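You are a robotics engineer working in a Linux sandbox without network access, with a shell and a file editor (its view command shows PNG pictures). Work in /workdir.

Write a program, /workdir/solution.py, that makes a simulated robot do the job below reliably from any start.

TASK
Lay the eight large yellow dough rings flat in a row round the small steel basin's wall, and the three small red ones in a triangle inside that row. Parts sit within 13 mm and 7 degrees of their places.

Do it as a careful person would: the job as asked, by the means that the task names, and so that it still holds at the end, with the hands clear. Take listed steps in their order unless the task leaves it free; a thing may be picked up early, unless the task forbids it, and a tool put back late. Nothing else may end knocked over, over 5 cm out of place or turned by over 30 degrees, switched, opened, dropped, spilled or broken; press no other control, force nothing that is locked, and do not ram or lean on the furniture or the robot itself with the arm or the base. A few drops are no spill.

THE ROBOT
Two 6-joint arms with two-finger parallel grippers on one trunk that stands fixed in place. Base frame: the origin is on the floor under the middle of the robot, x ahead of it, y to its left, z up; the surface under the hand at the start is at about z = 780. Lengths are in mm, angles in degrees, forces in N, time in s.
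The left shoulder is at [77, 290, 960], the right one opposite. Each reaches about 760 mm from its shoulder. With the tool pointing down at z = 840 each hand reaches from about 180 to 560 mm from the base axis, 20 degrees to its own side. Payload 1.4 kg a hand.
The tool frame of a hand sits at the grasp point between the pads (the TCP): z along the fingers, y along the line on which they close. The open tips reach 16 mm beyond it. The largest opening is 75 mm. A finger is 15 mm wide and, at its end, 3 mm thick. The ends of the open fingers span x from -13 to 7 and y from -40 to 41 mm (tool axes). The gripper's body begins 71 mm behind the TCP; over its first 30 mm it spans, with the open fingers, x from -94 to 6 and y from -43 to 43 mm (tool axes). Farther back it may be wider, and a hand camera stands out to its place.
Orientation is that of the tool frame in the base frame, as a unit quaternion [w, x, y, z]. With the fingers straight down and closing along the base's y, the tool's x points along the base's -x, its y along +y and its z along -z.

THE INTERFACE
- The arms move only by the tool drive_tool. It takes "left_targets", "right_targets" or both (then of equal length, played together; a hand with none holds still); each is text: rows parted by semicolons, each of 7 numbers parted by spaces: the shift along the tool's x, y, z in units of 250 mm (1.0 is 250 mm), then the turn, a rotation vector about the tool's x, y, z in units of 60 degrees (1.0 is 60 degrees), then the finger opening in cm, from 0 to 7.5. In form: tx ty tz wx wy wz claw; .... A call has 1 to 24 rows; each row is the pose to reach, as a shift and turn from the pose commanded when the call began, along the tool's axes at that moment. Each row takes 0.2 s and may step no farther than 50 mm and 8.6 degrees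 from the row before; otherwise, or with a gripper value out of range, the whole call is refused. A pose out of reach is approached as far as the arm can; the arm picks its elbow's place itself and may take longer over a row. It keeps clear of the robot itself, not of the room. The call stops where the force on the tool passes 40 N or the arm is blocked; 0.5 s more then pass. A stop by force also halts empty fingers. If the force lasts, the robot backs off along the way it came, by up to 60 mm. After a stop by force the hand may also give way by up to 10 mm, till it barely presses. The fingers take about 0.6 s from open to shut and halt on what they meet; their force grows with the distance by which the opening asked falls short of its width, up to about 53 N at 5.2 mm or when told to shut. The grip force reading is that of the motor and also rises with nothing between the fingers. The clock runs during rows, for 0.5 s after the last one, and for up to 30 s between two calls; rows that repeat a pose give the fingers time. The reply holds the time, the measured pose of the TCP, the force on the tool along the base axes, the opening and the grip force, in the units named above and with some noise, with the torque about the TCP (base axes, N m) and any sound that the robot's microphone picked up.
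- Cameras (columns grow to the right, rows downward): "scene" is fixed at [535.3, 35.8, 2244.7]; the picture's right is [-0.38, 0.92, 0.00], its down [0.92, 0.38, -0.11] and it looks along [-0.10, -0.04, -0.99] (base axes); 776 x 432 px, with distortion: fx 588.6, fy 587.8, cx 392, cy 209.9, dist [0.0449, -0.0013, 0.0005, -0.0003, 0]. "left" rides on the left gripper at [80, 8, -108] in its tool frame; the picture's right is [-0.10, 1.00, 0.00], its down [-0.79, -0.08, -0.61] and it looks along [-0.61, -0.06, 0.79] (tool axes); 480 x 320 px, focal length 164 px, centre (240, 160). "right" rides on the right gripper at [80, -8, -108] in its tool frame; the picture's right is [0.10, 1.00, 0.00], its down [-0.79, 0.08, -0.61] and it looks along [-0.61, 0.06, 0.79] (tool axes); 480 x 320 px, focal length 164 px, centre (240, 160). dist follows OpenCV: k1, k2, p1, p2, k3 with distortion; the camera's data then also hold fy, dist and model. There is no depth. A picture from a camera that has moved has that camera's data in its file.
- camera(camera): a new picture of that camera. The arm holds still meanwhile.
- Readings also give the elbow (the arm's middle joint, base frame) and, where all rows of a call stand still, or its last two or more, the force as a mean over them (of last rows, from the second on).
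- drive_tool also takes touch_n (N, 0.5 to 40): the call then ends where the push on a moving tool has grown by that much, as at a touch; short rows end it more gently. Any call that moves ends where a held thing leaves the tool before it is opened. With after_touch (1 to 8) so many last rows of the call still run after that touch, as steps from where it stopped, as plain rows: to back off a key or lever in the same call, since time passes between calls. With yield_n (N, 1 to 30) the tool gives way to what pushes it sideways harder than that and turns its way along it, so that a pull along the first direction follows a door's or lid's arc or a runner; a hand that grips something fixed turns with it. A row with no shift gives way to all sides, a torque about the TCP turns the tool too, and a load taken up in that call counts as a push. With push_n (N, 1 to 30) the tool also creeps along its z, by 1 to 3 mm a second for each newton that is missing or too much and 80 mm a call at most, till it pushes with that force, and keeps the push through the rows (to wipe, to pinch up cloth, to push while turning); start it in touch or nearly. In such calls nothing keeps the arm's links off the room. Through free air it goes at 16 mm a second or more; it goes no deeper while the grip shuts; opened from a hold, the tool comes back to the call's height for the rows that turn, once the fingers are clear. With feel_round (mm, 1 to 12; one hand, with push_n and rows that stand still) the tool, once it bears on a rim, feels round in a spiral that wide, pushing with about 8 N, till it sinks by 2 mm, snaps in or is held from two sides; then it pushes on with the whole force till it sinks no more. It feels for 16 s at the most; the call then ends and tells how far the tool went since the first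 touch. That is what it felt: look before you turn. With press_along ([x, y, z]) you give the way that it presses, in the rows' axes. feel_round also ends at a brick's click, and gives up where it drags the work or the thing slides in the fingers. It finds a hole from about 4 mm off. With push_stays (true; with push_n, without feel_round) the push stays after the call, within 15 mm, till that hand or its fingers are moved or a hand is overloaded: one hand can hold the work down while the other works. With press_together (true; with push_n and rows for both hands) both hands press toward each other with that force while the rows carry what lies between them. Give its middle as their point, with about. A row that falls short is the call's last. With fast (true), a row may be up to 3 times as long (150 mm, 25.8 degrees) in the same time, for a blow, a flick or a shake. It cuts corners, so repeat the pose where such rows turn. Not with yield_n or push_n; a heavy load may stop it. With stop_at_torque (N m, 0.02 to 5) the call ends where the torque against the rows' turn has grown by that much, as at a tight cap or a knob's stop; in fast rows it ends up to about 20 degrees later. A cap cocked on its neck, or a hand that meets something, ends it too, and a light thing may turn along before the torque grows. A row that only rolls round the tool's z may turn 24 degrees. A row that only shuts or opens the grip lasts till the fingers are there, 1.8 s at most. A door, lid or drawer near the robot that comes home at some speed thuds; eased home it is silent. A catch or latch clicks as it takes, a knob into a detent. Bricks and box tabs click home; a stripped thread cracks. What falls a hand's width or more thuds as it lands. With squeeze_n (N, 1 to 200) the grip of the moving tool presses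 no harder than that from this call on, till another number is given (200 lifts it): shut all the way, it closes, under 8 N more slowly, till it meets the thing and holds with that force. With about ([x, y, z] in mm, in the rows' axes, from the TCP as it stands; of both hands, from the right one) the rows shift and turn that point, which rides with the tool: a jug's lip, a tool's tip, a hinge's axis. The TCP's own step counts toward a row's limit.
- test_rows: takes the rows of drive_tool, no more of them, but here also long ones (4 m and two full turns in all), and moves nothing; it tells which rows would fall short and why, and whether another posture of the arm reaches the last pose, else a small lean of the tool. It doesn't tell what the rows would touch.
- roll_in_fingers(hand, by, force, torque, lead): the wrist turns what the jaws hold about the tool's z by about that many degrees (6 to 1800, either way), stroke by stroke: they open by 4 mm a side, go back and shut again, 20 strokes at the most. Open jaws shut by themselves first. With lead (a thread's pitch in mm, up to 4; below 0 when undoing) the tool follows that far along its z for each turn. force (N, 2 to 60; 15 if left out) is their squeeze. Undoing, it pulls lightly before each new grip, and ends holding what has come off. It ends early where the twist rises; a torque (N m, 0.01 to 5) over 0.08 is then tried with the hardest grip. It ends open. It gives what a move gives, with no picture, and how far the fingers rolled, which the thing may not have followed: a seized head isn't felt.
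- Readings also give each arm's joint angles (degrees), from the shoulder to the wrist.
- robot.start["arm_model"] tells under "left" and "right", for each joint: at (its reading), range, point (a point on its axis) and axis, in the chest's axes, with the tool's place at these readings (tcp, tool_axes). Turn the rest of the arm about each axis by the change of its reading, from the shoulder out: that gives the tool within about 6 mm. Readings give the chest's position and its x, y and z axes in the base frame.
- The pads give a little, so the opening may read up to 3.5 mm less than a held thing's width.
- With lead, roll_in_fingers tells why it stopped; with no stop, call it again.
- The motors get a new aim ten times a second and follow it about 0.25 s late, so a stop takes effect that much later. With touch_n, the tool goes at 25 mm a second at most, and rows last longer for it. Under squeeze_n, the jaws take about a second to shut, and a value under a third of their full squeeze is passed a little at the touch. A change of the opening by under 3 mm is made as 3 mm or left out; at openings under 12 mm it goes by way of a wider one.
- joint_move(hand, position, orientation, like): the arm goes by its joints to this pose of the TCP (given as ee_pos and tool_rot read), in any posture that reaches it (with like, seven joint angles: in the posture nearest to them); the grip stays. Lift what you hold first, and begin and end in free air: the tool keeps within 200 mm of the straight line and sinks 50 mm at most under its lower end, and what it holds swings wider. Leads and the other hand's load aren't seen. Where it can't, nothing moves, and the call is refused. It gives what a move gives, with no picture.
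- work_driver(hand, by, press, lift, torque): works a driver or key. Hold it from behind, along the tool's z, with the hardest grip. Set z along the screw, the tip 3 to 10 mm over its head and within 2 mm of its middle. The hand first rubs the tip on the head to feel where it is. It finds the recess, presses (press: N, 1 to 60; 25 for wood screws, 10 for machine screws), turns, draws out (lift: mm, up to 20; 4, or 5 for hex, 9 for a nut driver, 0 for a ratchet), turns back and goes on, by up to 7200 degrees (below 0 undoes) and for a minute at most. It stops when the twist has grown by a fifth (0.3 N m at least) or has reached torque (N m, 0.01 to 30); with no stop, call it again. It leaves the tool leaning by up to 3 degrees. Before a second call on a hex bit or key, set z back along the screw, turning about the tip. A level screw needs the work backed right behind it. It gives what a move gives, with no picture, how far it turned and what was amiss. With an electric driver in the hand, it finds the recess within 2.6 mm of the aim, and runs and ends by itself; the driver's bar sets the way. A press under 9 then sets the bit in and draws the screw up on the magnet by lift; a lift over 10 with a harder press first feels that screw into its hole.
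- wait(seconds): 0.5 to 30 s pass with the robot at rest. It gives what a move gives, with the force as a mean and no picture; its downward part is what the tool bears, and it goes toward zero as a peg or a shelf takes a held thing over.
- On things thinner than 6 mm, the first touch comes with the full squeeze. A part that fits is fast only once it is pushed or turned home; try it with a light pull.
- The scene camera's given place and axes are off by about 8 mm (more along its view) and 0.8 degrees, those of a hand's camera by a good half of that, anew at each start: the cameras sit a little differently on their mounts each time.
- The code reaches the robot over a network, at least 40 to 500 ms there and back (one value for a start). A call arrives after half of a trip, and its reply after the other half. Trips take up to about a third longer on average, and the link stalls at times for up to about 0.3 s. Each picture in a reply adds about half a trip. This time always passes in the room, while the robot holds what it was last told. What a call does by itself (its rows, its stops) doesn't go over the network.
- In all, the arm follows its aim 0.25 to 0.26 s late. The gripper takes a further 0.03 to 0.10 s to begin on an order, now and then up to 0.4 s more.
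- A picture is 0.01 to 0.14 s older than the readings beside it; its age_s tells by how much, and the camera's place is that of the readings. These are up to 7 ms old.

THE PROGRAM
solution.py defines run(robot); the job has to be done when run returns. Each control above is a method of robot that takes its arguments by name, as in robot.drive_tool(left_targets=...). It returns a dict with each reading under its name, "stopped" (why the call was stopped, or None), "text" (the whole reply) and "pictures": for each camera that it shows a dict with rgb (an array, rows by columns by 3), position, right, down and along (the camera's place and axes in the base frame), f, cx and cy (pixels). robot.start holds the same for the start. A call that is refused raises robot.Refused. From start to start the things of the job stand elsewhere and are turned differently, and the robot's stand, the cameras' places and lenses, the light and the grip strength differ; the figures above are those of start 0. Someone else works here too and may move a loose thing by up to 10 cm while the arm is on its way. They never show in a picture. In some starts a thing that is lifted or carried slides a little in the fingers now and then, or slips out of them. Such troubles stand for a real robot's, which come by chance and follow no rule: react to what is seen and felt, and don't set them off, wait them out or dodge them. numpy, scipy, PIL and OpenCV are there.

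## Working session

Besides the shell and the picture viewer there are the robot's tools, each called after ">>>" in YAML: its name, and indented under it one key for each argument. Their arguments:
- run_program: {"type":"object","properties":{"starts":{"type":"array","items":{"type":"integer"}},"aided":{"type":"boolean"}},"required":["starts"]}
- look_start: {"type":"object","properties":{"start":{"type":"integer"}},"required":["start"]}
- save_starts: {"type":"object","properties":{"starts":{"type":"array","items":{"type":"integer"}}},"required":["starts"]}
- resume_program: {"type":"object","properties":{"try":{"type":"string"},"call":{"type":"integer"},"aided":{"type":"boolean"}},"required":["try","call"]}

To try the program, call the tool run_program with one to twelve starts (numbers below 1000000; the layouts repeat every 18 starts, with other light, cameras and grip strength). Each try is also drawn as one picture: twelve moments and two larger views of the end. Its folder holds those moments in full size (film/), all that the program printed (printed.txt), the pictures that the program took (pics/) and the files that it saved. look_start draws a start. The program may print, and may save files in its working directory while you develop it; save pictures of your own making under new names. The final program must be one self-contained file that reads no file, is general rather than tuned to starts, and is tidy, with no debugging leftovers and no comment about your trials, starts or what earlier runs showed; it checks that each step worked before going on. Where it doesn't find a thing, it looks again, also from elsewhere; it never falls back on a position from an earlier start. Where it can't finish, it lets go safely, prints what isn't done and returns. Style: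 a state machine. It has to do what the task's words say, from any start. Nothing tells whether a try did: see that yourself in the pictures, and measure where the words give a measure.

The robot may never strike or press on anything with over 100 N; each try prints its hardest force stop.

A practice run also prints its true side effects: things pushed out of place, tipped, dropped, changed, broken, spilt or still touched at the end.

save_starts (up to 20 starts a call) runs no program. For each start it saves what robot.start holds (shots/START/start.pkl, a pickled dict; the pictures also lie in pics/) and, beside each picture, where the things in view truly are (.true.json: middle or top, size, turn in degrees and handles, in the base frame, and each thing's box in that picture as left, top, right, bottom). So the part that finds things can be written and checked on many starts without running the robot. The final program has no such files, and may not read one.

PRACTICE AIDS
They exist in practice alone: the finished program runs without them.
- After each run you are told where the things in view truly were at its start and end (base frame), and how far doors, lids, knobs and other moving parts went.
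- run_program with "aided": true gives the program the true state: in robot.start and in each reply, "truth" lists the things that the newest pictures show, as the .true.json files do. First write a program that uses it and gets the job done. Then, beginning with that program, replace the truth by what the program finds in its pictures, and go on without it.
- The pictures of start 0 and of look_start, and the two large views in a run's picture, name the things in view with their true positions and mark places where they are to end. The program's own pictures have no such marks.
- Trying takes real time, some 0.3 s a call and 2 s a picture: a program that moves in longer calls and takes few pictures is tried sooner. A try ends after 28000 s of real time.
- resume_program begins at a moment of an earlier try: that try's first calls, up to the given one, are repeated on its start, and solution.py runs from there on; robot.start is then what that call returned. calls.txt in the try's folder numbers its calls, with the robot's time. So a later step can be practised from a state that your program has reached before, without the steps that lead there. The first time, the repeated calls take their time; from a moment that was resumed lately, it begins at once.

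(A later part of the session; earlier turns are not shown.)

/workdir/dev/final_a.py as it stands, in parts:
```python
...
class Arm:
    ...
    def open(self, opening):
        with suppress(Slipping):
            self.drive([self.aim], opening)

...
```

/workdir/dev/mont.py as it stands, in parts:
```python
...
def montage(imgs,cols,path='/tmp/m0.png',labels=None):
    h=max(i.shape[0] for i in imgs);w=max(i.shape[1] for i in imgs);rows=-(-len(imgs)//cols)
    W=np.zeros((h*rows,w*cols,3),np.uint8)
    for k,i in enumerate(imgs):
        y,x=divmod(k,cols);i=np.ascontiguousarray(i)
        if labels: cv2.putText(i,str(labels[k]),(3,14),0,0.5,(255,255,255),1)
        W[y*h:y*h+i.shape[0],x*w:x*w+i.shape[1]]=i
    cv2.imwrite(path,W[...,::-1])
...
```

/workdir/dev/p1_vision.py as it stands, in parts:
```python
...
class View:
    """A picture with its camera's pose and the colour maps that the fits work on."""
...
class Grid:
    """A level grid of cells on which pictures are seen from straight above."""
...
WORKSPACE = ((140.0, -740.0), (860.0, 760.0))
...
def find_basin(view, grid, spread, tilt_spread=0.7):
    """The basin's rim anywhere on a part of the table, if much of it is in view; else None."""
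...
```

>>> run_program:
  starts: [1008,1009,1010,1011,1012,1013,1014,1015,1016,1017,1018,1019]

```text
start 1008: the program ran to its end; ended at 1119 s after 546 calls; force stops 0; side effects: none; picture: runs/054_start1008/film.png
truly, at the start (base frame, mm): small steel basin middle [547.0, -105.0, 799.0], turned -87.0 degrees; large yellow dough ring middle [404.0, 394.0, 797.0], turned 47.0 degrees; large yellow dough ring middle [343.0, 293.0, 794.0], turned 155.0 degrees; large yellow dough ring middle [331.0, 205.0, 794.0], turned 128.0 degrees; large yellow dough ring middle [371.0, 97.0, 797.0], turned 178.0 degrees; large yellow dough ring middle [487.0, 358.0, 797.0], turned 84.0 degrees; large yellow dough ring middle [507.0, 264.0, 797.0], turned -55.0 degrees; large yellow dough ring middle [466.0, 185.0, 797.0], turned -21.0 degrees; large yellow dough ring middle [452.0, 103.0, 797.0], turned -82.0 degrees; small red dough ring middle [390.0, -306.0, 797.0], turned -104.0 degrees; small red dough ring middle [430.0, -397.0, 797.0], turned -13.0 degrees; small red dough ring middle [349.0, -483.0, 797.0], turned -48.0 degrees; bottle cap middle [460.0, 642.0, 1028.0], turned -90.0 degrees; green water bottle middle [460.0, 642.0, 907.0], turned -90.0 degrees; wide pastry board middle [426.0, 235.0, 786.0], turned -98.0 degrees; narrow pastry board middle [397.0, -422.0, 786.0], turned -98.0 degrees
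truly, at the end (base frame, mm): small steel basin middle [521.0, -114.0, 799.0], turned -87.0 degrees; large yellow dough ring middle [467.0, -168.0, 789.0], turned -87.0 degrees; large yellow dough ring middle [445.0, -115.0, 789.0], turned 12.0 degrees; large yellow dough ring middle [578.0, -63.0, 789.0], turned 77.0 degrees; large yellow dough ring middle [596.0, -113.0, 789.0], turned 178.0 degrees; large yellow dough ring middle [521.0, -191.0, 789.0], turned -49.0 degrees; large yellow dough ring middle [471.0, -62.0, 789.0], turned -55.0 degrees; large yellow dough ring middle [522.0, -41.0, 789.0], turned 104.0 degrees; large yellow dough ring middle [572.0, -162.0, 789.0], turned -165.0 degrees; small red dough ring middle [510.0, -137.0, 789.0], turned -63.0 degrees; small red dough ring middle [512.0, -92.0, 789.0], turned -61.0 degrees; small red dough ring middle [546.0, -114.0, 789.0], turned -97.0 degrees; bottle cap middle [460.0, 642.0, 1028.0], turned -90.0 degrees; narrow pastry board middle [397.0, -421.0, 786.0], turned -98.0 degrees; green water bottle middle [460.0, 642.0, 907.0], turned -90.0 degrees
truly, parts that move: hanging ring turns from -1 (shut) to 100 (open) degrees: -0.4 at the start, -0.4 to -0.4 on the way, -0.4 at the end; kitchen scale tare button slides from 0 (shut) to 2 (open) mm: -0 at the start, -0 to -0 on the way, -0 at the end
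All rings lie in their places.

start 1009: the program ran to its end; ended at 1048 s after 556 calls; force stops 0; side effects: none; picture: runs/054_start1009/film.png
truly, at the start (base frame, mm): small steel basin middle [638.0, -56.0, 799.0], turned -88.0 degrees; large yellow dough ring middle [479.0, 403.0, 797.0], turned -171.0 degrees; large yellow dough ring middle [476.0, 320.0, 797.0], turned -136.0 degrees; large yellow dough ring middle [479.0, 235.0, 797.0], turned -163.0 degrees; large yellow dough ring middle [436.0, 90.0, 792.0], turned -100.0 degrees; large yellow dough ring middle [572.0, 440.0, 797.0], turned -93.0 degrees; large yellow dough ring middle [566.0, 318.0, 797.0], turned -165.0 degrees; large yellow dough ring middle [566.0, 231.0, 797.0], turned -13.0 degrees; large yellow dough ring middle [564.0, 148.0, 797.0], turned -74.0 degrees; small red dough ring middle [479.0, -324.0, 793.0], turned 20.0 degrees; small red dough ring middle [562.0, -362.0, 797.0], turned 174.0 degrees; small red dough ring middle [560.0, -448.0, 797.0], turned -63.0 degrees; bottle cap middle [560.0, 692.0, 1028.0], turned -90.0 degrees; narrow pastry board middle [534.0, -348.0, 786.0], turned -87.0 degrees; wide pastry board middle [520.0, 275.0, 786.0], turned -90.0 degrees; green water bottle middle [560.0, 692.0, 907.0], turned -90.0 degrees
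truly, at the end (base frame, mm): small steel basin middle [643.0, -56.0, 799.0], turned -90.0 degrees; large yellow dough ring middle [699.0, -6.0, 789.0], turned 92.0 degrees; large yellow dough ring middle [691.0, -113.0, 789.0], turned -177.0 degrees; large yellow dough ring middle [639.0, -132.0, 789.0], turned -94.0 degrees; large yellow dough ring middle [714.0, -58.0, 789.0], turned -24.0 degrees; large yellow dough ring middle [568.0, -53.0, 789.0], turned -137.0 degrees; large yellow dough ring middle [588.0, -109.0, 789.0], turned -143.0 degrees; large yellow dough ring middle [645.0, 16.0, 789.0], turned -61.0 degrees; large yellow dough ring middle [592.0, 2.0, 789.0], turned -82.0 degrees; small red dough ring middle [631.0, -81.0, 789.0], turned 130.0 degrees; small red dough ring middle [664.0, -61.0, 789.0], turned -142.0 degrees; small red dough ring middle [631.0, -32.0, 789.0], turned 5.0 degrees
truly, parts that move: kitchen scale tare button slides from 0 (shut) to 2 (open) mm: -0 at the start, -0 to -0 on the way, -0 at the end; hanging ring turns from -1 (shut) to 100 (open) degrees: -0.4 at the start, -0.4 to -0.4 on the way, -0.4 at the end
All rings lie in their places.

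start 1010: the program ran to its end; ended at 1106 s after 582 calls; force stops 0; side effects: none; picture: runs/054_start1010/film.png
truly, at the start (base frame, mm): small steel basin middle [559.0, -148.0, 799.0], turned -3.0 degrees; large yellow dough ring middle [383.0, 325.0, 793.0], turned 58.0 degrees; large yellow dough ring middle [430.0, 225.0, 797.0], turned -138.0 degrees; large yellow dough ring middle [429.0, 141.0, 797.0], turned -166.0 degrees; large yellow dough ring middle [422.0, 52.0, 797.0], turned 7.0 degrees; large yellow dough ring middle [516.0, 352.0, 796.0], turned -15.0 degrees; large yellow dough ring middle [562.0, 233.0, 795.0], turned -57.0 degrees; large yellow dough ring middle [516.0, 133.0, 797.0], turned -15.0 degrees; large yellow dough ring middle [518.0, 29.0, 797.0], turned -87.0 degrees; small red dough ring middle [486.0, -545.0, 793.0], turned -68.0 degrees; small red dough ring middle [497.0, -394.0, 797.0], turned 107.0 degrees; small red dough ring middle [466.0, -475.0, 797.0], turned 108.0 degrees; bottle cap middle [510.0, 592.0, 1028.0], turned -90.0 degrees; green water bottle middle [510.0, 592.0, 907.0], turned -90.0 degrees; wide pastry board middle [472.0, 179.0, 786.0], turned -93.0 degrees; narrow pastry board middle [471.0, -420.0, 786.0], turned -87.0 degrees
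truly, at the end (base frame, mm): small steel basin middle [560.0, -146.0, 799.0], turned -4.0 degrees; large yellow dough ring middle [506.0, -95.0, 789.0], turned 68.0 degrees; large yellow dough ring middle [557.0, -222.0, 789.0], turned -128.0 degrees; large yellow dough ring middle [508.0, -202.0, 789.0], turned 138.0 degrees; large yellow dough ring middle [633.0, -145.0, 789.0], turned -12.0 degrees; large yellow dough ring middle [556.0, -70.0, 789.0], turned -137.0 degrees; large yellow dough ring middle [486.0, -147.0, 789.0], turned -72.0 degrees; large yellow dough ring middle [613.0, -96.0, 789.0], turned -18.0 degrees; large yellow dough ring middle [611.0, -199.0, 789.0], turned 112.0 degrees; small red dough ring middle [547.0, -125.0, 789.0], turned 100.0 degrees; small red dough ring middle [585.0, -150.0, 789.0], turned 149.0 degrees; small red dough ring middle [546.0, -169.0, 789.0], turned 89.0 degrees; narrow pastry board middle [471.0, -420.0, 786.0], turned -87.0 degrees
truly, parts that move: kitchen scale tare button slides from 0 (shut) to 2 (open) mm: -0 at the start, -0 to -0 on the way, -0 at the end
All rings lie in their places.

start 1011: the program ran to its end; ended at 1178 s after 630 calls; force stops 0; side effects: none; picture: runs/054_start1011/film.png
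truly, at the start (base frame, mm): small steel basin middle [439.0, -159.0, 799.0], turned -89.0 degrees; large yellow dough ring middle [362.0, 355.0, 797.0], turned -178.0 degrees; large yellow dough ring middle [305.0, 276.0, 796.0], turned 58.0 degrees; large yellow dough ring middle [383.0, 193.0, 797.0], turned 6.0 degrees; large yellow dough ring middle [287.0, 93.0, 797.0], turned 15.0 degrees; large yellow dough ring middle [463.0, 362.0, 797.0], turned -67.0 degrees; large yellow dough ring middle [465.0, 274.0, 797.0], turned 156.0 degrees; large yellow dough ring middle [462.0, 175.0, 797.0], turned 65.0 degrees; large yellow dough ring middle [463.0, 90.0, 793.0], turned 12.0 degrees; small red dough ring middle [342.0, -360.0, 797.0], turned -164.0 degrees; small red dough ring middle [484.0, -385.0, 785.0], turned 150.0 degrees; small red dough ring middle [335.0, -543.0, 797.0], turned -168.0 degrees; bottle cap middle [410.0, 592.0, 1028.0], turned -90.0 degrees; green water bottle middle [410.0, 592.0, 907.0], turned -90.0 degrees; wide pastry board middle [385.0, 223.0, 786.0], turned -98.0 degrees; narrow pastry board middle [351.0, -428.0, 786.0], turned -84.0 degrees
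truly, at the end (base frame, mm): small steel basin middle [500.0, -225.0, 799.0], turned -91.0 degrees; large yellow dough ring middle [576.0, -226.0, 789.0], turned -82.0 degrees; large yellow dough ring middle [427.0, -226.0, 789.0], turned 89.0 degrees; large yellow dough ring middle [498.0, -301.0, 789.0], turned -99.0 degrees; large yellow dough ring middle [554.0, -279.0, 789.0], turned -88.0 degrees; large yellow dough ring middle [554.0, -172.0, 789.0], turned -42.0 degrees; large yellow dough ring middle [449.0, -279.0, 789.0], turned -72.0 degrees; large yellow dough ring middle [501.0, -151.0, 789.0], turned -67.0 degrees; large yellow dough ring middle [447.0, -172.0, 789.0], turned 21.0 degrees; small red dough ring middle [488.0, -247.0, 789.0], turned -152.0 degrees; small red dough ring middle [490.0, -203.0, 789.0], turned -167.0 degrees; small red dough ring middle [527.0, -226.0, 789.0], turned -42.0 degrees; green water bottle middle [410.0, 592.0, 907.0], turned -90.0 degrees; narrow pastry board middle [351.0, -428.0, 786.0], turned -83.0 degrees
truly, parts that move: hanging ring turns from -1 (shut) to 100 (open) degrees: -0.4 at the start, -0.4 to -0.4 on the way, -0.4 at the end; kitchen scale tare button slides from 0 (shut) to 2 (open) mm: -0 at the start, -0 to -0 on the way, -0 at the end
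All rings lie in their places.

start 1012: the program ran to its end; ended at 751 s after 417 calls; force stops 0; side effects: none; picture: runs/054_start1012/film.png
truly, at the start (base frame, mm): small steel basin middle [390.0, -143.0, 799.0], turned 6.0 degrees; large yellow dough ring middle [243.0, 354.0, 794.0], turned -117.0 degrees; large yellow dough ring middle [236.0, 246.0, 797.0], turned -94.0 degrees; large yellow dough ring middle [267.0, 148.0, 797.0], turned -166.0 degrees; large yellow dough ring middle [239.0, 53.0, 797.0], turned 127.0 degrees; large yellow dough ring middle [395.0, 358.0, 793.0], turned 36.0 degrees; large yellow dough ring middle [404.0, 221.0, 794.0], turned 23.0 degrees; large yellow dough ring middle [354.0, 139.0, 797.0], turned -16.0 degrees; large yellow dough ring middle [389.0, 47.0, 796.0], turned -166.0 degrees; small red dough ring middle [339.0, -358.0, 795.0], turned -122.0 degrees; small red dough ring middle [343.0, -472.0, 795.0], turned -54.0 degrees; small red dough ring middle [321.0, -554.0, 797.0], turned 151.0 degrees; wide pastry board middle [310.0, 185.0, 786.0], turned -93.0 degrees; narrow pastry board middle [292.0, -442.0, 786.0], turned -88.0 degrees
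truly, at the end (base frame, mm): small steel basin middle [384.0, -145.0, 799.0], turned 5.0 degrees; large yellow dough ring middle [383.0, -74.0, 789.0], turned -157.0 degrees; large yellow dough ring middle [333.0, -197.0, 789.0], turned -40.0 degrees; large yellow dough ring middle [460.0, -146.0, 789.0], turned 169.0 degrees; large yellow dough ring middle [432.0, -201.0, 789.0], turned -114.0 degrees; large yellow dough ring middle [331.0, -91.0, 789.0], turned -39.0 degrees; large yellow dough ring middle [313.0, -145.0, 789.0], turned -126.0 degrees; large yellow dough ring middle [437.0, -95.0, 789.0], turned 25.0 degrees; large yellow dough ring middle [380.0, -221.0, 789.0], turned -114.0 degrees; small red dough ring middle [371.0, -165.0, 789.0], turned -73.0 degrees; small red dough ring middle [371.0, -121.0, 789.0], turned 78.0 degrees; small red dough ring middle [408.0, -144.0, 789.0], turned 116.0 degrees; green water bottle middle [360.0, 592.0, 907.0], turned -90.0 degrees; narrow pastry board middle [292.0, -442.0, 786.0], turned -88.0 degrees
truly, parts that move: kitchen scale tare button slides from 0 (shut) to 2 (open) mm: -0 at the start, -0 to -0 on the way, -0 at the end; hanging ring turns from -1 (shut) to 100 (open) degrees: -0.4 at the start, -0.4 to -0.4 on the way, -0.4 at the end
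All rings lie in their places.

start 1013: the program ran to its end; ended at 903 s after 496 calls; force stops 0; side effects: none; picture: runs/054_start1013/film.png
truly, at the start (base frame, mm): small steel basin middle [455.0, -66.0, 799.0], turned -87.0 degrees; large yellow dough ring middle [394.0, 383.0, 797.0], turned -168.0 degrees; large yellow dough ring middle [395.0, 299.0, 797.0], turned -133.0 degrees; large yellow dough ring middle [402.0, 215.0, 797.0], turned -160.0 degrees; large yellow dough ring middle [391.0, 114.0, 797.0], turned 30.0 degrees; large yellow dough ring middle [477.0, 389.0, 797.0], turned 94.0 degrees; large yellow dough ring middle [485.0, 302.0, 797.0], turned -162.0 degrees; large yellow dough ring middle [489.0, 215.0, 797.0], turned -10.0 degrees; large yellow dough ring middle [517.0, 127.0, 797.0], turned 8.0 degrees; small red dough ring middle [421.0, -357.0, 797.0], turned 94.0 degrees; small red dough ring middle [410.0, -463.0, 797.0], turned -58.0 degrees; small red dough ring middle [352.0, -506.0, 797.0], turned -42.0 degrees; bottle cap middle [460.0, 642.0, 1028.0], turned -90.0 degrees; green water bottle middle [460.0, 642.0, 907.0], turned -90.0 degrees; wide pastry board middle [441.0, 257.0, 786.0], turned -87.0 degrees; narrow pastry board middle [425.0, -409.0, 786.0], turned -114.0 degrees
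truly, at the end (base frame, mm): small steel basin middle [455.0, -65.0, 799.0], turned -85.0 degrees; large yellow dough ring middle [454.0, 11.0, 789.0], turned 152.0 degrees; large yellow dough ring middle [508.0, -12.0, 789.0], turned -111.0 degrees; large yellow dough ring middle [511.0, -117.0, 789.0], turned -56.0 degrees; large yellow dough ring middle [531.0, -67.0, 789.0], turned 12.0 degrees; large yellow dough ring middle [402.0, -12.0, 789.0], turned -32.0 degrees; large yellow dough ring middle [458.0, -140.0, 789.0], turned 24.0 degrees; large yellow dough ring middle [381.0, -66.0, 789.0], turned -32.0 degrees; large yellow dough ring middle [406.0, -117.0, 789.0], turned -14.0 degrees; small red dough ring middle [482.0, -63.0, 789.0], turned -81.0 degrees; small red dough ring middle [445.0, -84.0, 789.0], turned -15.0 degrees; small red dough ring middle [443.0, -41.0, 789.0], turned 60.0 degrees; green water bottle middle [460.0, 642.0, 907.0], turned -90.0 degrees; narrow pastry board middle [425.0, -409.0, 786.0], turned -114.0 degrees
truly, parts that move: hanging ring turns from -1 (shut) to 100 (open) degrees: -0.4 at the start, -0.4 to -0.4 on the way, -0.4 at the end
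All rings lie in their places.

start 1014: the program ran to its end; ended at 933 s after 534 calls; force stops 0; side effects: none; picture: runs/054_start1014/film.png
truly, at the start (base frame, mm): small steel basin middle [376.0, -44.0, 799.0], turned -95.0 degrees; large yellow dough ring middle [258.0, 451.0, 797.0], turned -152.0 degrees; large yellow dough ring middle [269.0, 334.0, 797.0], turned -134.0 degrees; large yellow dough ring middle [273.0, 250.0, 797.0], turned -162.0 degrees; large yellow dough ring middle [224.0, 156.0, 794.0], turned 0.0 degrees; large yellow dough ring middle [405.0, 421.0, 793.0], turned -43.0 degrees; large yellow dough ring middle [359.0, 334.0, 797.0], turned -163.0 degrees; large yellow dough ring middle [361.0, 248.0, 797.0], turned -11.0 degrees; large yellow dough ring middle [405.0, 170.0, 795.0], turned 15.0 degrees; small red dough ring middle [352.0, -257.0, 791.0], turned 153.0 degrees; small red dough ring middle [278.0, -259.0, 797.0], turned 71.0 degrees; small red dough ring middle [304.0, -422.0, 797.0], turned 49.0 degrees; wide pastry board middle [314.0, 291.0, 786.0], turned -89.0 degrees; narrow pastry board middle [288.0, -323.0, 786.0], turned -95.0 degrees; striped board middle [622.0, 359.0, 788.0], turned -73.0 degrees; dough scrap middle [676.0, 83.0, 794.0]
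truly, at the end (base frame, mm): small steel basin middle [376.0, -45.0, 799.0], turned -95.0 degrees; large yellow dough ring middle [323.0, -101.0, 789.0], turned -104.0 degrees; large yellow dough ring middle [447.0, -46.0, 789.0], turned 40.0 degrees; large yellow dough ring middle [379.0, 31.0, 789.0], turned 157.0 degrees; large yellow dough ring middle [300.0, -46.0, 789.0], turned -33.0 degrees; large yellow dough ring middle [323.0, 6.0, 789.0], turned -45.0 degrees; large yellow dough ring middle [429.0, 7.0, 789.0], turned 58.0 degrees; large yellow dough ring middle [375.0, -119.0, 789.0], turned 174.0 degrees; large yellow dough ring middle [426.0, -95.0, 789.0], turned -81.0 degrees; small red dough ring middle [363.0, -21.0, 789.0], turned 101.0 degrees; small red dough ring middle [363.0, -67.0, 789.0], turned 155.0 degrees; small red dough ring middle [397.0, -46.0, 789.0], turned 155.0 degrees; narrow pastry board middle [287.0, -322.0, 786.0], turned -96.0 degrees; wide pastry board middle [317.0, 289.0, 786.0], turned -89.0 degrees
truly, parts that move: hanging ring turns from -1 (shut) to 100 (open) degrees: -0.4 at the start, -0.4 to -0.4 on the way, -0.4 at the end; kitchen scale tare button slides from 0 (shut) to 2 (open) mm: -0 at the start, -0 to -0 on the way, -0 at the end
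All rings lie in their places.

start 1015: the program ran to its end; ended at 786 s after 447 calls; force stops 0; side effects: none; picture: runs/054_start1015/film.png
truly, at the start (base frame, mm): small steel basin middle [466.0, -108.0, 799.0], turned -93.0 degrees; large yellow dough ring middle [328.0, 400.0, 797.0], turned -62.0 degrees; large yellow dough ring middle [311.0, 316.0, 797.0], turned -175.0 degrees; large yellow dough ring middle [273.0, 215.0, 793.0], turned -140.0 degrees; large yellow dough ring middle [321.0, 107.0, 797.0], turned -123.0 degrees; large yellow dough ring middle [441.0, 368.0, 797.0], turned 81.0 degrees; large yellow dough ring middle [428.0, 281.0, 797.0], turned -175.0 degrees; large yellow dough ring middle [431.0, 200.0, 797.0], turned 85.0 degrees; large yellow dough ring middle [443.0, 85.0, 793.0], turned -111.0 degrees; small red dough ring middle [296.0, -387.0, 791.0], turned 18.0 degrees; small red dough ring middle [377.0, -307.0, 797.0], turned -79.0 degrees; small red dough ring middle [398.0, -500.0, 792.0], turned -165.0 degrees; bottle cap middle [410.0, 642.0, 1028.0], turned -90.0 degrees; green water bottle middle [410.0, 642.0, 907.0], turned -90.0 degrees; wide pastry board middle [375.0, 247.0, 786.0], turned -100.0 degrees; narrow pastry board middle [355.0, -375.0, 786.0], turned -90.0 degrees
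truly, at the end (base frame, mm): small steel basin middle [465.0, -108.0, 799.0], turned -93.0 degrees; large yellow dough ring middle [412.0, -54.0, 789.0], turned -63.0 degrees; large yellow dough ring middle [390.0, -110.0, 789.0], turned -151.0 degrees; large yellow dough ring middle [521.0, -160.0, 789.0], turned 4.0 degrees; large yellow dough ring middle [542.0, -106.0, 789.0], turned 77.0 degrees; large yellow dough ring middle [414.0, -164.0, 789.0], turned 28.0 degrees; large yellow dough ring middle [466.0, -183.0, 789.0], turned -32.0 degrees; large yellow dough ring middle [466.0, -32.0, 789.0], turned 42.0 degrees; large yellow dough ring middle [519.0, -53.0, 789.0], turned -69.0 degrees; small red dough ring middle [454.0, -131.0, 789.0], turned 121.0 degrees; small red dough ring middle [490.0, -108.0, 789.0], turned -79.0 degrees; small red dough ring middle [453.0, -83.0, 789.0], turned -174.0 degrees; bottle cap middle [410.0, 642.0, 1028.0], turned -90.0 degrees; green water bottle middle [410.0, 642.0, 907.0], turned -90.0 degrees; narrow pastry board middle [355.0, -375.0, 786.0], turned -90.0 degrees; wide pastry board middle [376.0, 248.0, 786.0], turned -100.0 degrees
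truly, parts that move: hanging ring turns from -1 (shut) to 100 (open) degrees: -0.4 at the start, -0.4 to -0.4 on the way, -0.4 at the end; kitchen scale tare button slides from 0 (shut) to 2 (open) mm: -0 at the start, -0 to -0 on the way, -0 at the end
All rings lie in their places.

start 1016: the program ran to its end; ended at 1110 s after 622 calls; force stops 0; side effects: none; picture: runs/054_start1016/film.png
truly, at the start (base frame, mm): small steel basin middle [565.0, -131.0, 799.0], turned -88.0 degrees; large yellow dough ring middle [387.0, 348.0, 797.0], turned 178.0 degrees; large yellow dough ring middle [397.0, 245.0, 797.0], turned 164.0 degrees; large yellow dough ring middle [417.0, 147.0, 797.0], turned -65.0 degrees; large yellow dough ring middle [407.0, 54.0, 797.0], turned 14.0 degrees; large yellow dough ring middle [548.0, 350.0, 796.0], turned -90.0 degrees; large yellow dough ring middle [545.0, 251.0, 797.0], turned 0.0 degrees; large yellow dough ring middle [552.0, 140.0, 797.0], turned 14.0 degrees; large yellow dough ring middle [520.0, 43.0, 797.0], turned -74.0 degrees; small red dough ring middle [407.0, -335.0, 797.0], turned 137.0 degrees; small red dough ring middle [451.0, -397.0, 797.0], turned 81.0 degrees; small red dough ring middle [467.0, -552.0, 794.0], turned 120.0 degrees; bottle cap middle [510.0, 592.0, 1028.0], turned -90.0 degrees; green water bottle middle [510.0, 592.0, 907.0], turned -90.0 degrees; wide pastry board middle [470.0, 199.0, 786.0], turned -87.0 degrees; narrow pastry board middle [450.0, -427.0, 786.0], turned -83.0 degrees
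truly, at the end (base frame, mm): small steel basin middle [568.0, -132.0, 799.0], turned -86.0 degrees; large yellow dough ring middle [624.0, -182.0, 789.0], turned 65.0 degrees; large yellow dough ring middle [622.0, -77.0, 789.0], turned -143.0 degrees; large yellow dough ring middle [515.0, -77.0, 789.0], turned -4.0 degrees; large yellow dough ring middle [644.0, -128.0, 789.0], turned -10.0 degrees; large yellow dough ring middle [493.0, -130.0, 789.0], turned -119.0 degrees; large yellow dough ring middle [568.0, -56.0, 789.0], turned -7.0 degrees; large yellow dough ring middle [515.0, -186.0, 789.0], turned 110.0 degrees; large yellow dough ring middle [567.0, -208.0, 789.0], turned -113.0 degrees; small red dough ring middle [594.0, -130.0, 789.0], turned 179.0 degrees; small red dough ring middle [556.0, -155.0, 789.0], turned 128.0 degrees; small red dough ring middle [555.0, -109.0, 789.0], turned 100.0 degrees; bottle cap middle [510.0, 592.0, 1028.0], turned -90.0 degrees; green water bottle middle [510.0, 592.0, 907.0], turned -90.0 degrees; narrow pastry board middle [451.0, -427.0, 786.0], turned -83.0 degrees
truly, parts that move: hanging ring turns from -1 (shut) to 100 (open) degrees: -0.4 at the start, -0.4 to -0.4 on the way, -0.4 at the end; kitchen scale tare button slides from 0 (shut) to 2 (open) mm: -0 at the start, -0 to -0 on the way, -0 at the end
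All rings lie in their places.

start 1017: the program ran to its end; ended at 1151 s after 629 calls; force stops 0; side effects: none; picture: runs/054_start1017/film.png
truly, at the start (base frame, mm): small steel basin middle [552.0, -143.0, 799.0], turned -89.0 degrees; large yellow dough ring middle [463.0, 355.0, 797.0], turned -160.0 degrees; large yellow dough ring middle [464.0, 231.0, 797.0], turned -137.0 degrees; large yellow dough ring middle [465.0, 147.0, 797.0], turned -164.0 degrees; large yellow dough ring middle [474.0, 34.0, 797.0], turned 93.0 degrees; large yellow dough ring middle [553.0, 315.0, 797.0], turned 90.0 degrees; large yellow dough ring middle [554.0, 227.0, 797.0], turned -166.0 degrees; large yellow dough ring middle [552.0, 141.0, 797.0], turned -14.0 degrees; large yellow dough ring middle [561.0, 30.0, 797.0], turned 168.0 degrees; small red dough ring middle [539.0, -323.0, 797.0], turned 155.0 degrees; small red dough ring middle [539.0, -396.0, 797.0], turned -74.0 degrees; small red dough ring middle [446.0, -516.0, 797.0], turned -39.0 degrees; green water bottle middle [560.0, 592.0, 907.0], turned -90.0 degrees; narrow pastry board middle [514.0, -425.0, 786.0], turned -117.0 degrees; wide pastry board middle [507.0, 186.0, 786.0], turned -91.0 degrees
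truly, at the end (base frame, mm): small steel basin middle [535.0, -168.0, 799.0], turned -90.0 degrees; large yellow dough ring middle [532.0, -244.0, 789.0], turned -8.0 degrees; large yellow dough ring middle [590.0, -114.0, 789.0], turned -149.0 degrees; large yellow dough ring middle [587.0, -221.0, 789.0], turned 90.0 degrees; large yellow dough ring middle [609.0, -170.0, 789.0], turned 80.0 degrees; large yellow dough ring middle [538.0, -94.0, 789.0], turned 118.0 degrees; large yellow dough ring middle [481.0, -221.0, 789.0], turned -78.0 degrees; large yellow dough ring middle [485.0, -113.0, 789.0], turned -64.0 degrees; large yellow dough ring middle [460.0, -167.0, 789.0], turned -179.0 degrees; small red dough ring middle [523.0, -147.0, 789.0], turned 166.0 degrees; small red dough ring middle [560.0, -170.0, 789.0], turned -76.0 degrees; small red dough ring middle [525.0, -190.0, 789.0], turned 38.0 degrees
truly, parts that move: hanging ring turns from -1 (shut) to 100 (open) degrees: -0.4 at the start, -0.4 to -0.4 on the way, -0.4 at the end; kitchen scale tare button slides from 0 (shut) to 2 (open) mm: -0 at the start, -0 to -0 on the way, -0 at the end
grasp was cut short: the hand fell short of its goal
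carry was cut short: the hand fell short of its goal
A yellow ring seems to have left the fingers.
All rings lie in their places.

start 1018: the program ran to its end; ended at 1054 s after 496 calls; force stops 0; side effects: none; picture: runs/054_start1018/film.png
truly, at the start (base frame, mm): small steel basin middle [501.0, -150.0, 799.0], turned -90.0 degrees; large yellow dough ring middle [422.0, 306.0, 797.0], turned -169.0 degrees; large yellow dough ring middle [420.0, 222.0, 797.0], turned -134.0 degrees; large yellow dough ring middle [425.0, 137.0, 797.0], turned -162.0 degrees; large yellow dough ring middle [425.0, 49.0, 797.0], turned 12.0 degrees; large yellow dough ring middle [547.0, 355.0, 792.0], turned -33.0 degrees; large yellow dough ring middle [552.0, 269.0, 794.0], turned -60.0 degrees; large yellow dough ring middle [513.0, 136.0, 797.0], turned -11.0 degrees; large yellow dough ring middle [524.0, 29.0, 797.0], turned 64.0 degrees; small red dough ring middle [496.0, -350.0, 797.0], turned -126.0 degrees; small red dough ring middle [430.0, -429.0, 797.0], turned 179.0 degrees; small red dough ring middle [499.0, -518.0, 797.0], turned -89.0 degrees; bottle cap middle [510.0, 592.0, 1028.0], turned -90.0 degrees; green water bottle middle [510.0, 592.0, 907.0], turned -90.0 degrees; wide pastry board middle [466.0, 178.0, 786.0], turned -89.0 degrees; narrow pastry board middle [466.0, -453.0, 786.0], turned -88.0 degrees
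truly, at the end (base frame, mm): small steel basin middle [502.0, -147.0, 799.0], turned -92.0 degrees; large yellow dough ring middle [453.0, -204.0, 789.0], turned -73.0 degrees; large yellow dough ring middle [502.0, -224.0, 789.0], turned -168.0 degrees; large yellow dough ring middle [554.0, -99.0, 789.0], turned -146.0 degrees; large yellow dough ring middle [578.0, -148.0, 789.0], turned 59.0 degrees; large yellow dough ring middle [427.0, -147.0, 789.0], turned 23.0 degrees; large yellow dough ring middle [446.0, -95.0, 789.0], turned -98.0 degrees; large yellow dough ring middle [500.0, -72.0, 789.0], turned 54.0 degrees; large yellow dough ring middle [554.0, -203.0, 789.0], turned 7.0 degrees; small red dough ring middle [528.0, -148.0, 789.0], turned -79.0 degrees; small red dough ring middle [488.0, -168.0, 789.0], turned -18.0 degrees; small red dough ring middle [492.0, -125.0, 789.0], turned -48.0 degrees; green water bottle middle [510.0, 592.0, 907.0], turned -90.0 degrees; narrow pastry board middle [465.0, -453.0, 786.0], turned -87.0 degrees
truly, parts that move: kitchen scale tare button slides from 0 (shut) to 2 (open) mm: -0 at the start, -0 to -0 on the way, -0 at the end
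All rings lie in their places.

start 1019: the program ran to its end; ended at 906 s after 487 calls; force stops 0; side effects: none; picture: runs/054_start1019/film.png
truly, at the start (base frame, mm): small steel basin middle [492.0, -59.0, 799.0], turned -88.0 degrees; large yellow dough ring middle [454.0, 446.0, 797.0], turned -15.0 degrees; large yellow dough ring middle [426.0, 320.0, 797.0], turned -136.0 degrees; large yellow dough ring middle [429.0, 235.0, 797.0], turned -163.0 degrees; large yellow dough ring middle [374.0, 121.0, 793.0], turned 122.0 degrees; large yellow dough ring middle [547.0, 407.0, 797.0], turned 75.0 degrees; large yellow dough ring middle [516.0, 318.0, 797.0], turned -165.0 degrees; large yellow dough ring middle [516.0, 231.0, 797.0], turned -13.0 degrees; large yellow dough ring middle [514.0, 148.0, 797.0], turned -74.0 degrees; small red dough ring middle [476.0, -235.0, 797.0], turned -65.0 degrees; small red dough ring middle [416.0, -285.0, 797.0], turned -172.0 degrees; small red dough ring middle [509.0, -420.0, 792.0], turned 177.0 degrees; bottle cap middle [510.0, 692.0, 1028.0], turned -90.0 degrees; green water bottle middle [510.0, 692.0, 907.0], turned -90.0 degrees; wide pastry board middle [470.0, 275.0, 786.0], turned -90.0 degrees; narrow pastry board middle [444.0, -324.0, 786.0], turned -85.0 degrees
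truly, at the end (base frame, mm): small steel basin middle [490.0, -58.0, 799.0], turned -87.0 degrees; large yellow dough ring middle [436.0, -112.0, 789.0], turned -43.0 degrees; large yellow dough ring middle [488.0, -135.0, 789.0], turned -25.0 degrees; large yellow dough ring middle [541.0, -115.0, 789.0], turned 29.0 degrees; large yellow dough ring middle [565.0, -56.0, 789.0], turned -1.0 degrees; large yellow dough ring middle [416.0, -58.0, 789.0], turned -4.0 degrees; large yellow dough ring middle [486.0, 18.0, 789.0], turned 160.0 degrees; large yellow dough ring middle [434.0, -7.0, 789.0], turned 0.0 degrees; large yellow dough ring middle [539.0, -4.0, 789.0], turned -61.0 degrees; small red dough ring middle [477.0, -80.0, 789.0], turned -29.0 degrees; small red dough ring middle [516.0, -59.0, 789.0], turned -171.0 degrees; small red dough ring middle [479.0, -33.0, 789.0], turned 118.0 degrees; green water bottle middle [510.0, 692.0, 907.0], turned -90.0 degrees; narrow pastry board middle [444.0, -324.0, 786.0], turned -85.0 degrees
truly, parts that move: hanging ring turns from -1 (shut) to 100 (open) degrees: -0.4 at the start, -0.4 to -0.4 on the way, -0.4 at the end; kitchen scale tare button slides from 0 (shut) to 2 (open) mm: -0 at the start, -0 to -0 on the way, -0 at the end
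All rings lie in their places.
```

```bash
cd /workdir/dev && cat > meas.py <<'E'
import numpy as np
def check(name,b,Y,R):
    b=complex(*b); out=[]
    for P,rad in ((Y,75),(R,25.5)):
        z=np.array([complex(*p) for p in P])-b; n=len(z)
        ph=np.angle(np.sum((z/abs(z))**n))/n
        places=rad*np.exp(1j*(ph+2*np.pi*np.arange(n)/n)); D=abs(z[:,None]-places)
        out.append('%d rings, %d places, worst %.1f mm, r %.0f-%.0f'%(n,len(set(D.argmin(1))),D.min(1).max(),abs(z).min(),abs(z).max()))
    print(name,' | '.join(out))
E
python - <<'E'
from meas import *
D={1008:((521,-114),[(467,-168),(445,-115),(578,-63),(596,-113),(521,-191),(471,-62),(522,-41),(572,-162)],[(510,-137),(512,-92),(546,-114)]),
1009:((643,-56),[(699,-6),(691,-113),(639,-132),(714,-58),(568,-53),(588,-109),(645,16),(592,2)],[(631,-81),(664,-61),(631,-32)]),
1010:((560,-146),[(506,-95),(557,-222),(508,-202),(633,-145),(556,-70),(486,-147),(613,-96),(611,-199)],[(547,-125),(585,-150),(546,-169)]),
1011:((500,-225),[(576,-226),(427,-226),(498,-301),(554,-279),(554,-172),(449,-279),(501,-151),(447,-172)],[(488,-247),(490,-203),(527,-226)]),
1012:((384,-145),[(383,-74),(333,-197),(460,-146),(432,-201),(331,-91),(313,-145),(437,-95),(380,-221)],[(371,-165),(371,-121),(408,-144)]),
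1013:((455,-65),[(454,11),(508,-12),(511,-117),(531,-67),(402,-12),(458,-140),(381,-66),(406,-117)],[(482,-63),(445,-84),(443,-41)]),
1014:((376,-45),[(323,-101),(447,-46),(379,31),(300,-46),(323,6),(429,7),(375,-119),(426,-95)],[(363,-21),(363,-67),(397,-46)]),
1015:((465,-108),[(412,-54),(390,-110),(521,-160),(542,-106),(414,-164),(466,-183),(466,-32),(519,-53)],[(454,-131),(490,-108),(453,-83)]),
1016:((568,-132),[(624,-182),(622,-77),(515,-77),(644,-128),(493,-130),(568,-56),(515,-186),(567,-208)],[(594,-130),(556,-155),(555,-109)]),
1017:((535,-168),[(532,-244),(590,-114),(587,-221),(609,-170),(538,-94),(481,-221),(485,-113),(460,-167)],[(523,-147),(560,-170),(525,-190)]),
1018:((502,-147),[(453,-204),(502,-224),(554,-99),(578,-148),(427,-147),(446,-95),(500,-72),(554,-203)],[(528,-148),(488,-168),(492,-125)]),
1019:((490,-58),[(436,-112),(488,-135),(541,-115),(565,-56),(416,-58),(486,18),(434,-7),(539,-4)],[(477,-80),(516,-59),(479,-33)])}
for k,v in D.items(): check(k,*v)
E
ls /workdir/runs/054_start1017 /workdir/runs/054_start1017/film
```

```text
1008 8 rings, 8 places, worst 5.5 mm, r 70-77 | 3 rings, 3 places, worst 3.3 mm, r 24-25
1009 8 rings, 8 places, worst 4.2 mm, r 71-77 | 3 rings, 3 places, worst 5.4 mm, r 22-28
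1010 8 rings, 8 places, worst 3.7 mm, r 73-76 | 3 rings, 3 places, worst 2.8 mm, r 25-27
1011 8 rings, 8 places, worst 2.4 mm, r 73-76 | 3 rings, 3 places, worst 2.0 mm, r 24-27
1012 8 rings, 8 places, worst 4.7 mm, r 71-76 | 3 rings, 3 places, worst 2.0 mm, r 24-27
1013 8 rings, 8 places, worst 3.7 mm, r 71-76 | 3 rings, 3 places, worst 4.1 mm, r 21-27
1014 8 rings, 8 places, worst 4.3 mm, r 71-77 | 3 rings, 3 places, worst 4.5 mm, r 21-27
1015 8 rings, 8 places, worst 2.5 mm, r 75-77 | 3 rings, 3 places, worst 3.0 mm, r 25-28
1016 8 rings, 8 places, worst 3.6 mm, r 75-77 | 3 rings, 3 places, worst 1.5 mm, r 26-26
1017 8 rings, 8 places, worst 2.4 mm, r 74-77 | 3 rings, 3 places, worst 2.7 mm, r 24-25
1018 8 rings, 8 places, worst 5.4 mm, r 71-77 | 3 rings, 3 places, worst 1.5 mm, r 24-26
1019 8 rings, 8 places, worst 5.3 mm, r 73-77 | 3 rings, 3 places, worst 2.3 mm, r 26-27
/workdir/runs/054_start1017:
calls.txt
film
film.png
pics
printed.txt
solution.py

/workdir/runs/054_start1017/film:
00_0s.png
01_52s.png
02_120s.png
03_169s.png
04_262s.png
05_372s.png
06_523s.png
07_629s.png
08_737s.png
09_845s.png
10_1006s.png
11_1151s.png
```

View /workdir/runs/054_start1017/film.png

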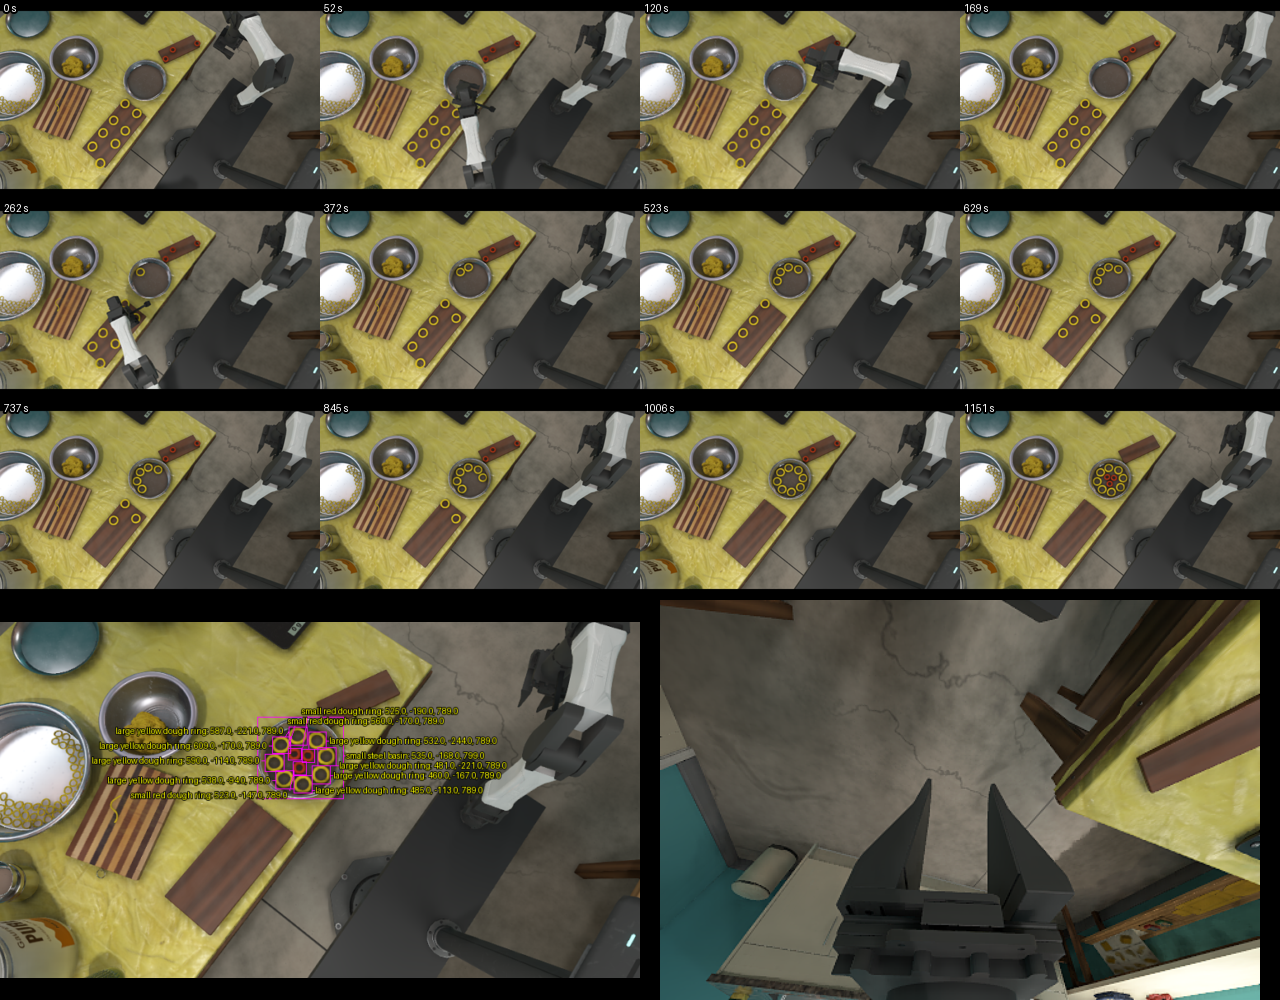

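```bash
cd /workdir/runs/054_start1017 && ls pics | head -5; ls pics | wc -l; cat pics/$(ls pics | grep left.json | sed -n 30p) | head -c 600; echo; awk '{print}' calls.txt | awk '$2>560 && $2<860' | awk '{printf "%s:%s:%s ", $1,$2,substr($4,1,1)}'; echo; grep -c . calls.txt; sed -n 1,3p calls.txt
```

```text
000_left.json
000_left.png
000_right.json
000_right.png
000_scene.json
348
{"position": [433.6, -12.3, 935.3], "right": [-0.8994, 0.4302, 0.0766], "down": [0.3747, 0.669, 0.6418], "along": [0.2249, 0.606, -0.7631], "f": 164.0, "cx": 240.0, "cy": 160.0, "age_s": 0.046}
302:561.8:d 303:561.8:c 304:563.9:d 305:563.9:c 306:566.0:d 307:566.0:c 308:567.5:d 309:569.8:d 310:570.6:d 311:572.4:d 312:577.8:d 313:578.6:d 314:580.6:j 315:580.7:c 316:584.5:d 317:589.9:d 318:594.5:d 319:594.6:c 320:596.5:d 321:596.6:c 322:598.5:d 323:598.6:c 324:599.9:d 325:602.0:d 326:603.2:d 327:604.7:d 328:605.8:d 329:607.0:d 330:608.3:d 331:610.1:d 332:611.5:d 333:613.6:d 334:615.3:d 335:617.4:d 336:617.5:c 337:619.6:d 338:620.5:d 339:622.3:d 340:626.9:d 341:629.0:j 342:629.1:c 343:632.0:d 344:637.4:d 345:642.2:d 346:642.3:c 347:644.5:d 348:644.5:c 349:646.2:d 350:646.3:c 351:647.6:d 352:650.0:d 353:651.0:d 354:651.8:d 355:652.7:d 356:654.5:d 357:654.6:c 358:659.9:d 359:660.0:c 360:662.1:d 361:662.2:c 362:664.2:d 363:664.3:c 364:665.8:d 365:667.6:d 366:668.6:d 367:670.6:d 368:675.6:d 369:677.5:j 370:677.6:c 371:681.3:d 372:686.7:d 373:691.6:d 374:691.7:c 375:693.4:d 376:693.5:c 377:695.2:d 378:695.3:c 379:696.6:d 380:699.0:d 381:700.0:d 382:701.3:d 383:702.3:d 384:704.1:d 385:704.2:c 386:710.0:d 387:715.4:d 388:718.4:d 389:718.4:c 390:720.4:d 391:720.5:c 392:722.3:d 393:722.4:c 394:723.8:d 395:726.1:d 396:727.1:d 397:728.9:d 398:734.3:d 399:735.1:d 400:737.1:j 401:737.2:c 402:739.8:d 403:745.2:d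 404:749.6:d 405:749.7:c 406:751.9:d 407:752.0:c 408:753.9:d 409:754.0:c 410:755.2:d 411:757.8:d 412:758.8:d 413:759.7:d 414:760.7:d 415:762.5:d 416:762.5:c 417:766.5:d 418:766.6:c 419:768.7:d 420:768.8:c 421:770.8:d 422:770.9:c 423:772.5:d 424:774.9:d 425:776.1:d 426:777.1:d 427:779.1:d 428:782.7:d 429:784.4:j 430:784.5:c 431:788.1:d 432:793.5:d 433:799.0:d 434:799.8:d 435:799.9:c 436:802.1:d 437:802.1:c 438:804.1:d 439:804.2:c 440:805.5:d 441:808.1:d 442:809.1:d 443:810.4:d 444:811.4:d 445:813.3:d 446:813.4:c 447:819.0:d 448:824.4:d 449:826.9:d 450:827.0:c 451:829.0:d 452:829.1:c 453:831.1:d 454:831.2:c 455:832.7:d 456:834.7:d 457:835.7:d 458:837.5:d 459:842.9:d 460:845.0:j 461:845.0:c 462:848.2:d 463:853.6:d 464:859.0:d 
629
1 2.8 s drive_tool
2 4.1 s joint_move
3 7.5 s drive_tool
```

View /workdir/runs/054_start1011/film.png

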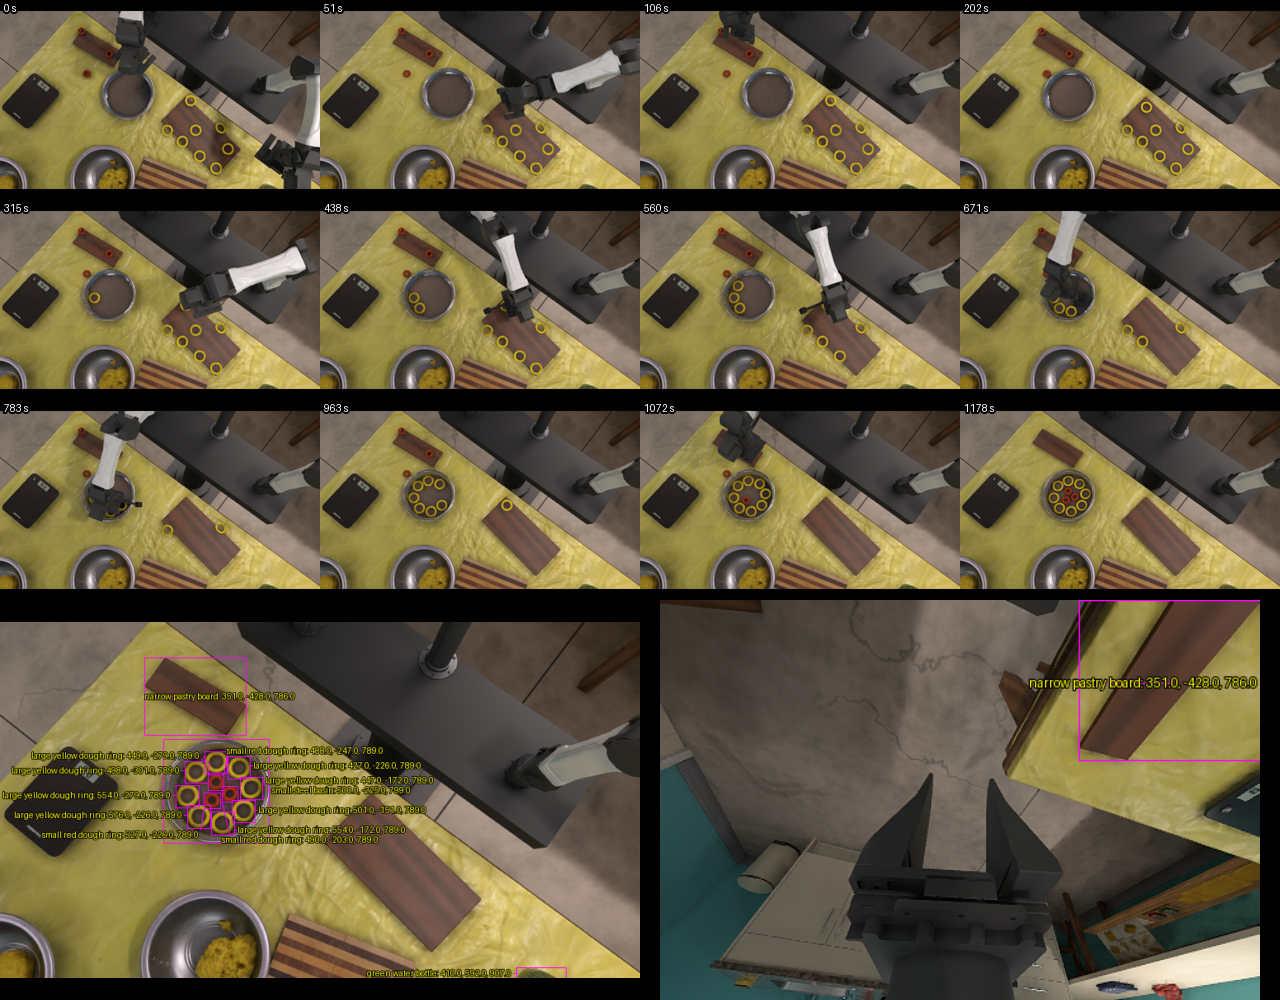

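```bash
cd /workdir/dev && export OMP_NUM_THREADS=1 && cat > t_track.py <<'E'
from rec import *
import json,os
def load(run,f):
    p=json.load(open('/workdir/runs/%s/pics/%s.json'%(run,f))); p['rgb']=cv2.imread('/workdir/runs/%s/pics/%s.png'%(run,f))[...,::-1].copy(); return p
def names(run): return sorted(f[:-4] for f in os.listdir('/workdir/runs/%s/pics'%run) if f.endswith('.png'))
if __name__=='__main__':
    run=sys.argv[1]; a,b=map(int,sys.argv[2:4])
    for f in names(run):
        if a<=int(f[:3])<=b:
            p=load(run,f)
            if 'scene' in f:
                v=View(p); rim=find_basin(v,Grid(*WORKSPACE),(30,30,1.5)); print(f,'basin',rim and rim.centre[:2])
            else: print('   ',f,'camera at',p['position'])
E
python t_track.py 054_start1011 30 110; awk '$4=="camera" && $2>90 && $2<215' ../runs/054_start1011/calls.txt | tr '\n' ' '
python - <<'E'
from t_track import *
run='054_start1017'; N=names(run); print([f for f in N if 310<int(f[:3])<350])
sel=[f for f in N if 314<=int(f[:3])<=343]
montage([cv2.resize(load(run,f)['rgb'],(480,320)) for f in sel],3,labels=sel)
for f in sel: print(f,load(run,f)['position'])
E
```

```text
    031_left camera at [235.3, 184.3, 926.8]
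    034_left camera at [253.2, -55.2, 970.2]
    038_left camera at [404.7, 56.2, 969.6]
    045_right camera at [215.0, -248.6, 940.6]
    048_right camera at [215.0, -248.6, 940.1]
    053_right camera at [269.8, -288.3, 977.4]
    055_right camera at [269.6, -288.2, 976.9]
    060_right camera at [213.1, -461.8, 979.6]
    062_right camera at [213.2, -462.4, 980.0]
    066_right camera at [195.2, -308.8, 945.6]
    069_right camera at [195.1, -308.7, 945.5]
    073_right camera at [308.8, -311.5, 971.4]
    075_right camera at [308.9, -310.7, 970.9]
    080_right camera at [225.8, -153.4, 966.1]
084_scene basin [ 433.4 -153.8]
    089_right camera at [205.9, 46.2, 948.7]
    091_right camera at [210.9, 39.9, 927.3]
    094_right camera at [207.9, 41.6, 916.0]
    104_right camera at [208.2, 40.4, 958.1]
    106_right camera at [425.4, -176.7, 956.5]
40 91.5 s camera 42 93.0 s camera 46 102.7 s camera 48 104.4 s camera 51 110.7 s camera 53 112.3 s camera 56 119.1 s camera 58 120.7 s camera 62 130.1 s camera 65 137.0 s camera 69 151.3 s camera 71 153.4 s camera 73 155.8 s camera 82 167.8 s camera 84 172.7 s camera 88 182.8 s camera 90 185.1 s camera 92 187.4 s camera 99 202.5 s camera ['311_right', '313_right', '315_right', '323_scene', '327_left', '329_left', '331_left', '338_left', '343_left', '345_left', '347_left']
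315_right [493.0, -351.8, 896.1]
323_scene [271.3, 81.5, 1911.3]
327_left [578.3, 236.9, 963.5]
329_left [583.0, 243.2, 939.0]
331_left [582.4, 237.3, 926.2]
338_left [581.7, 241.0, 968.3]
343_left [520.9, 106.5, 974.0]
```

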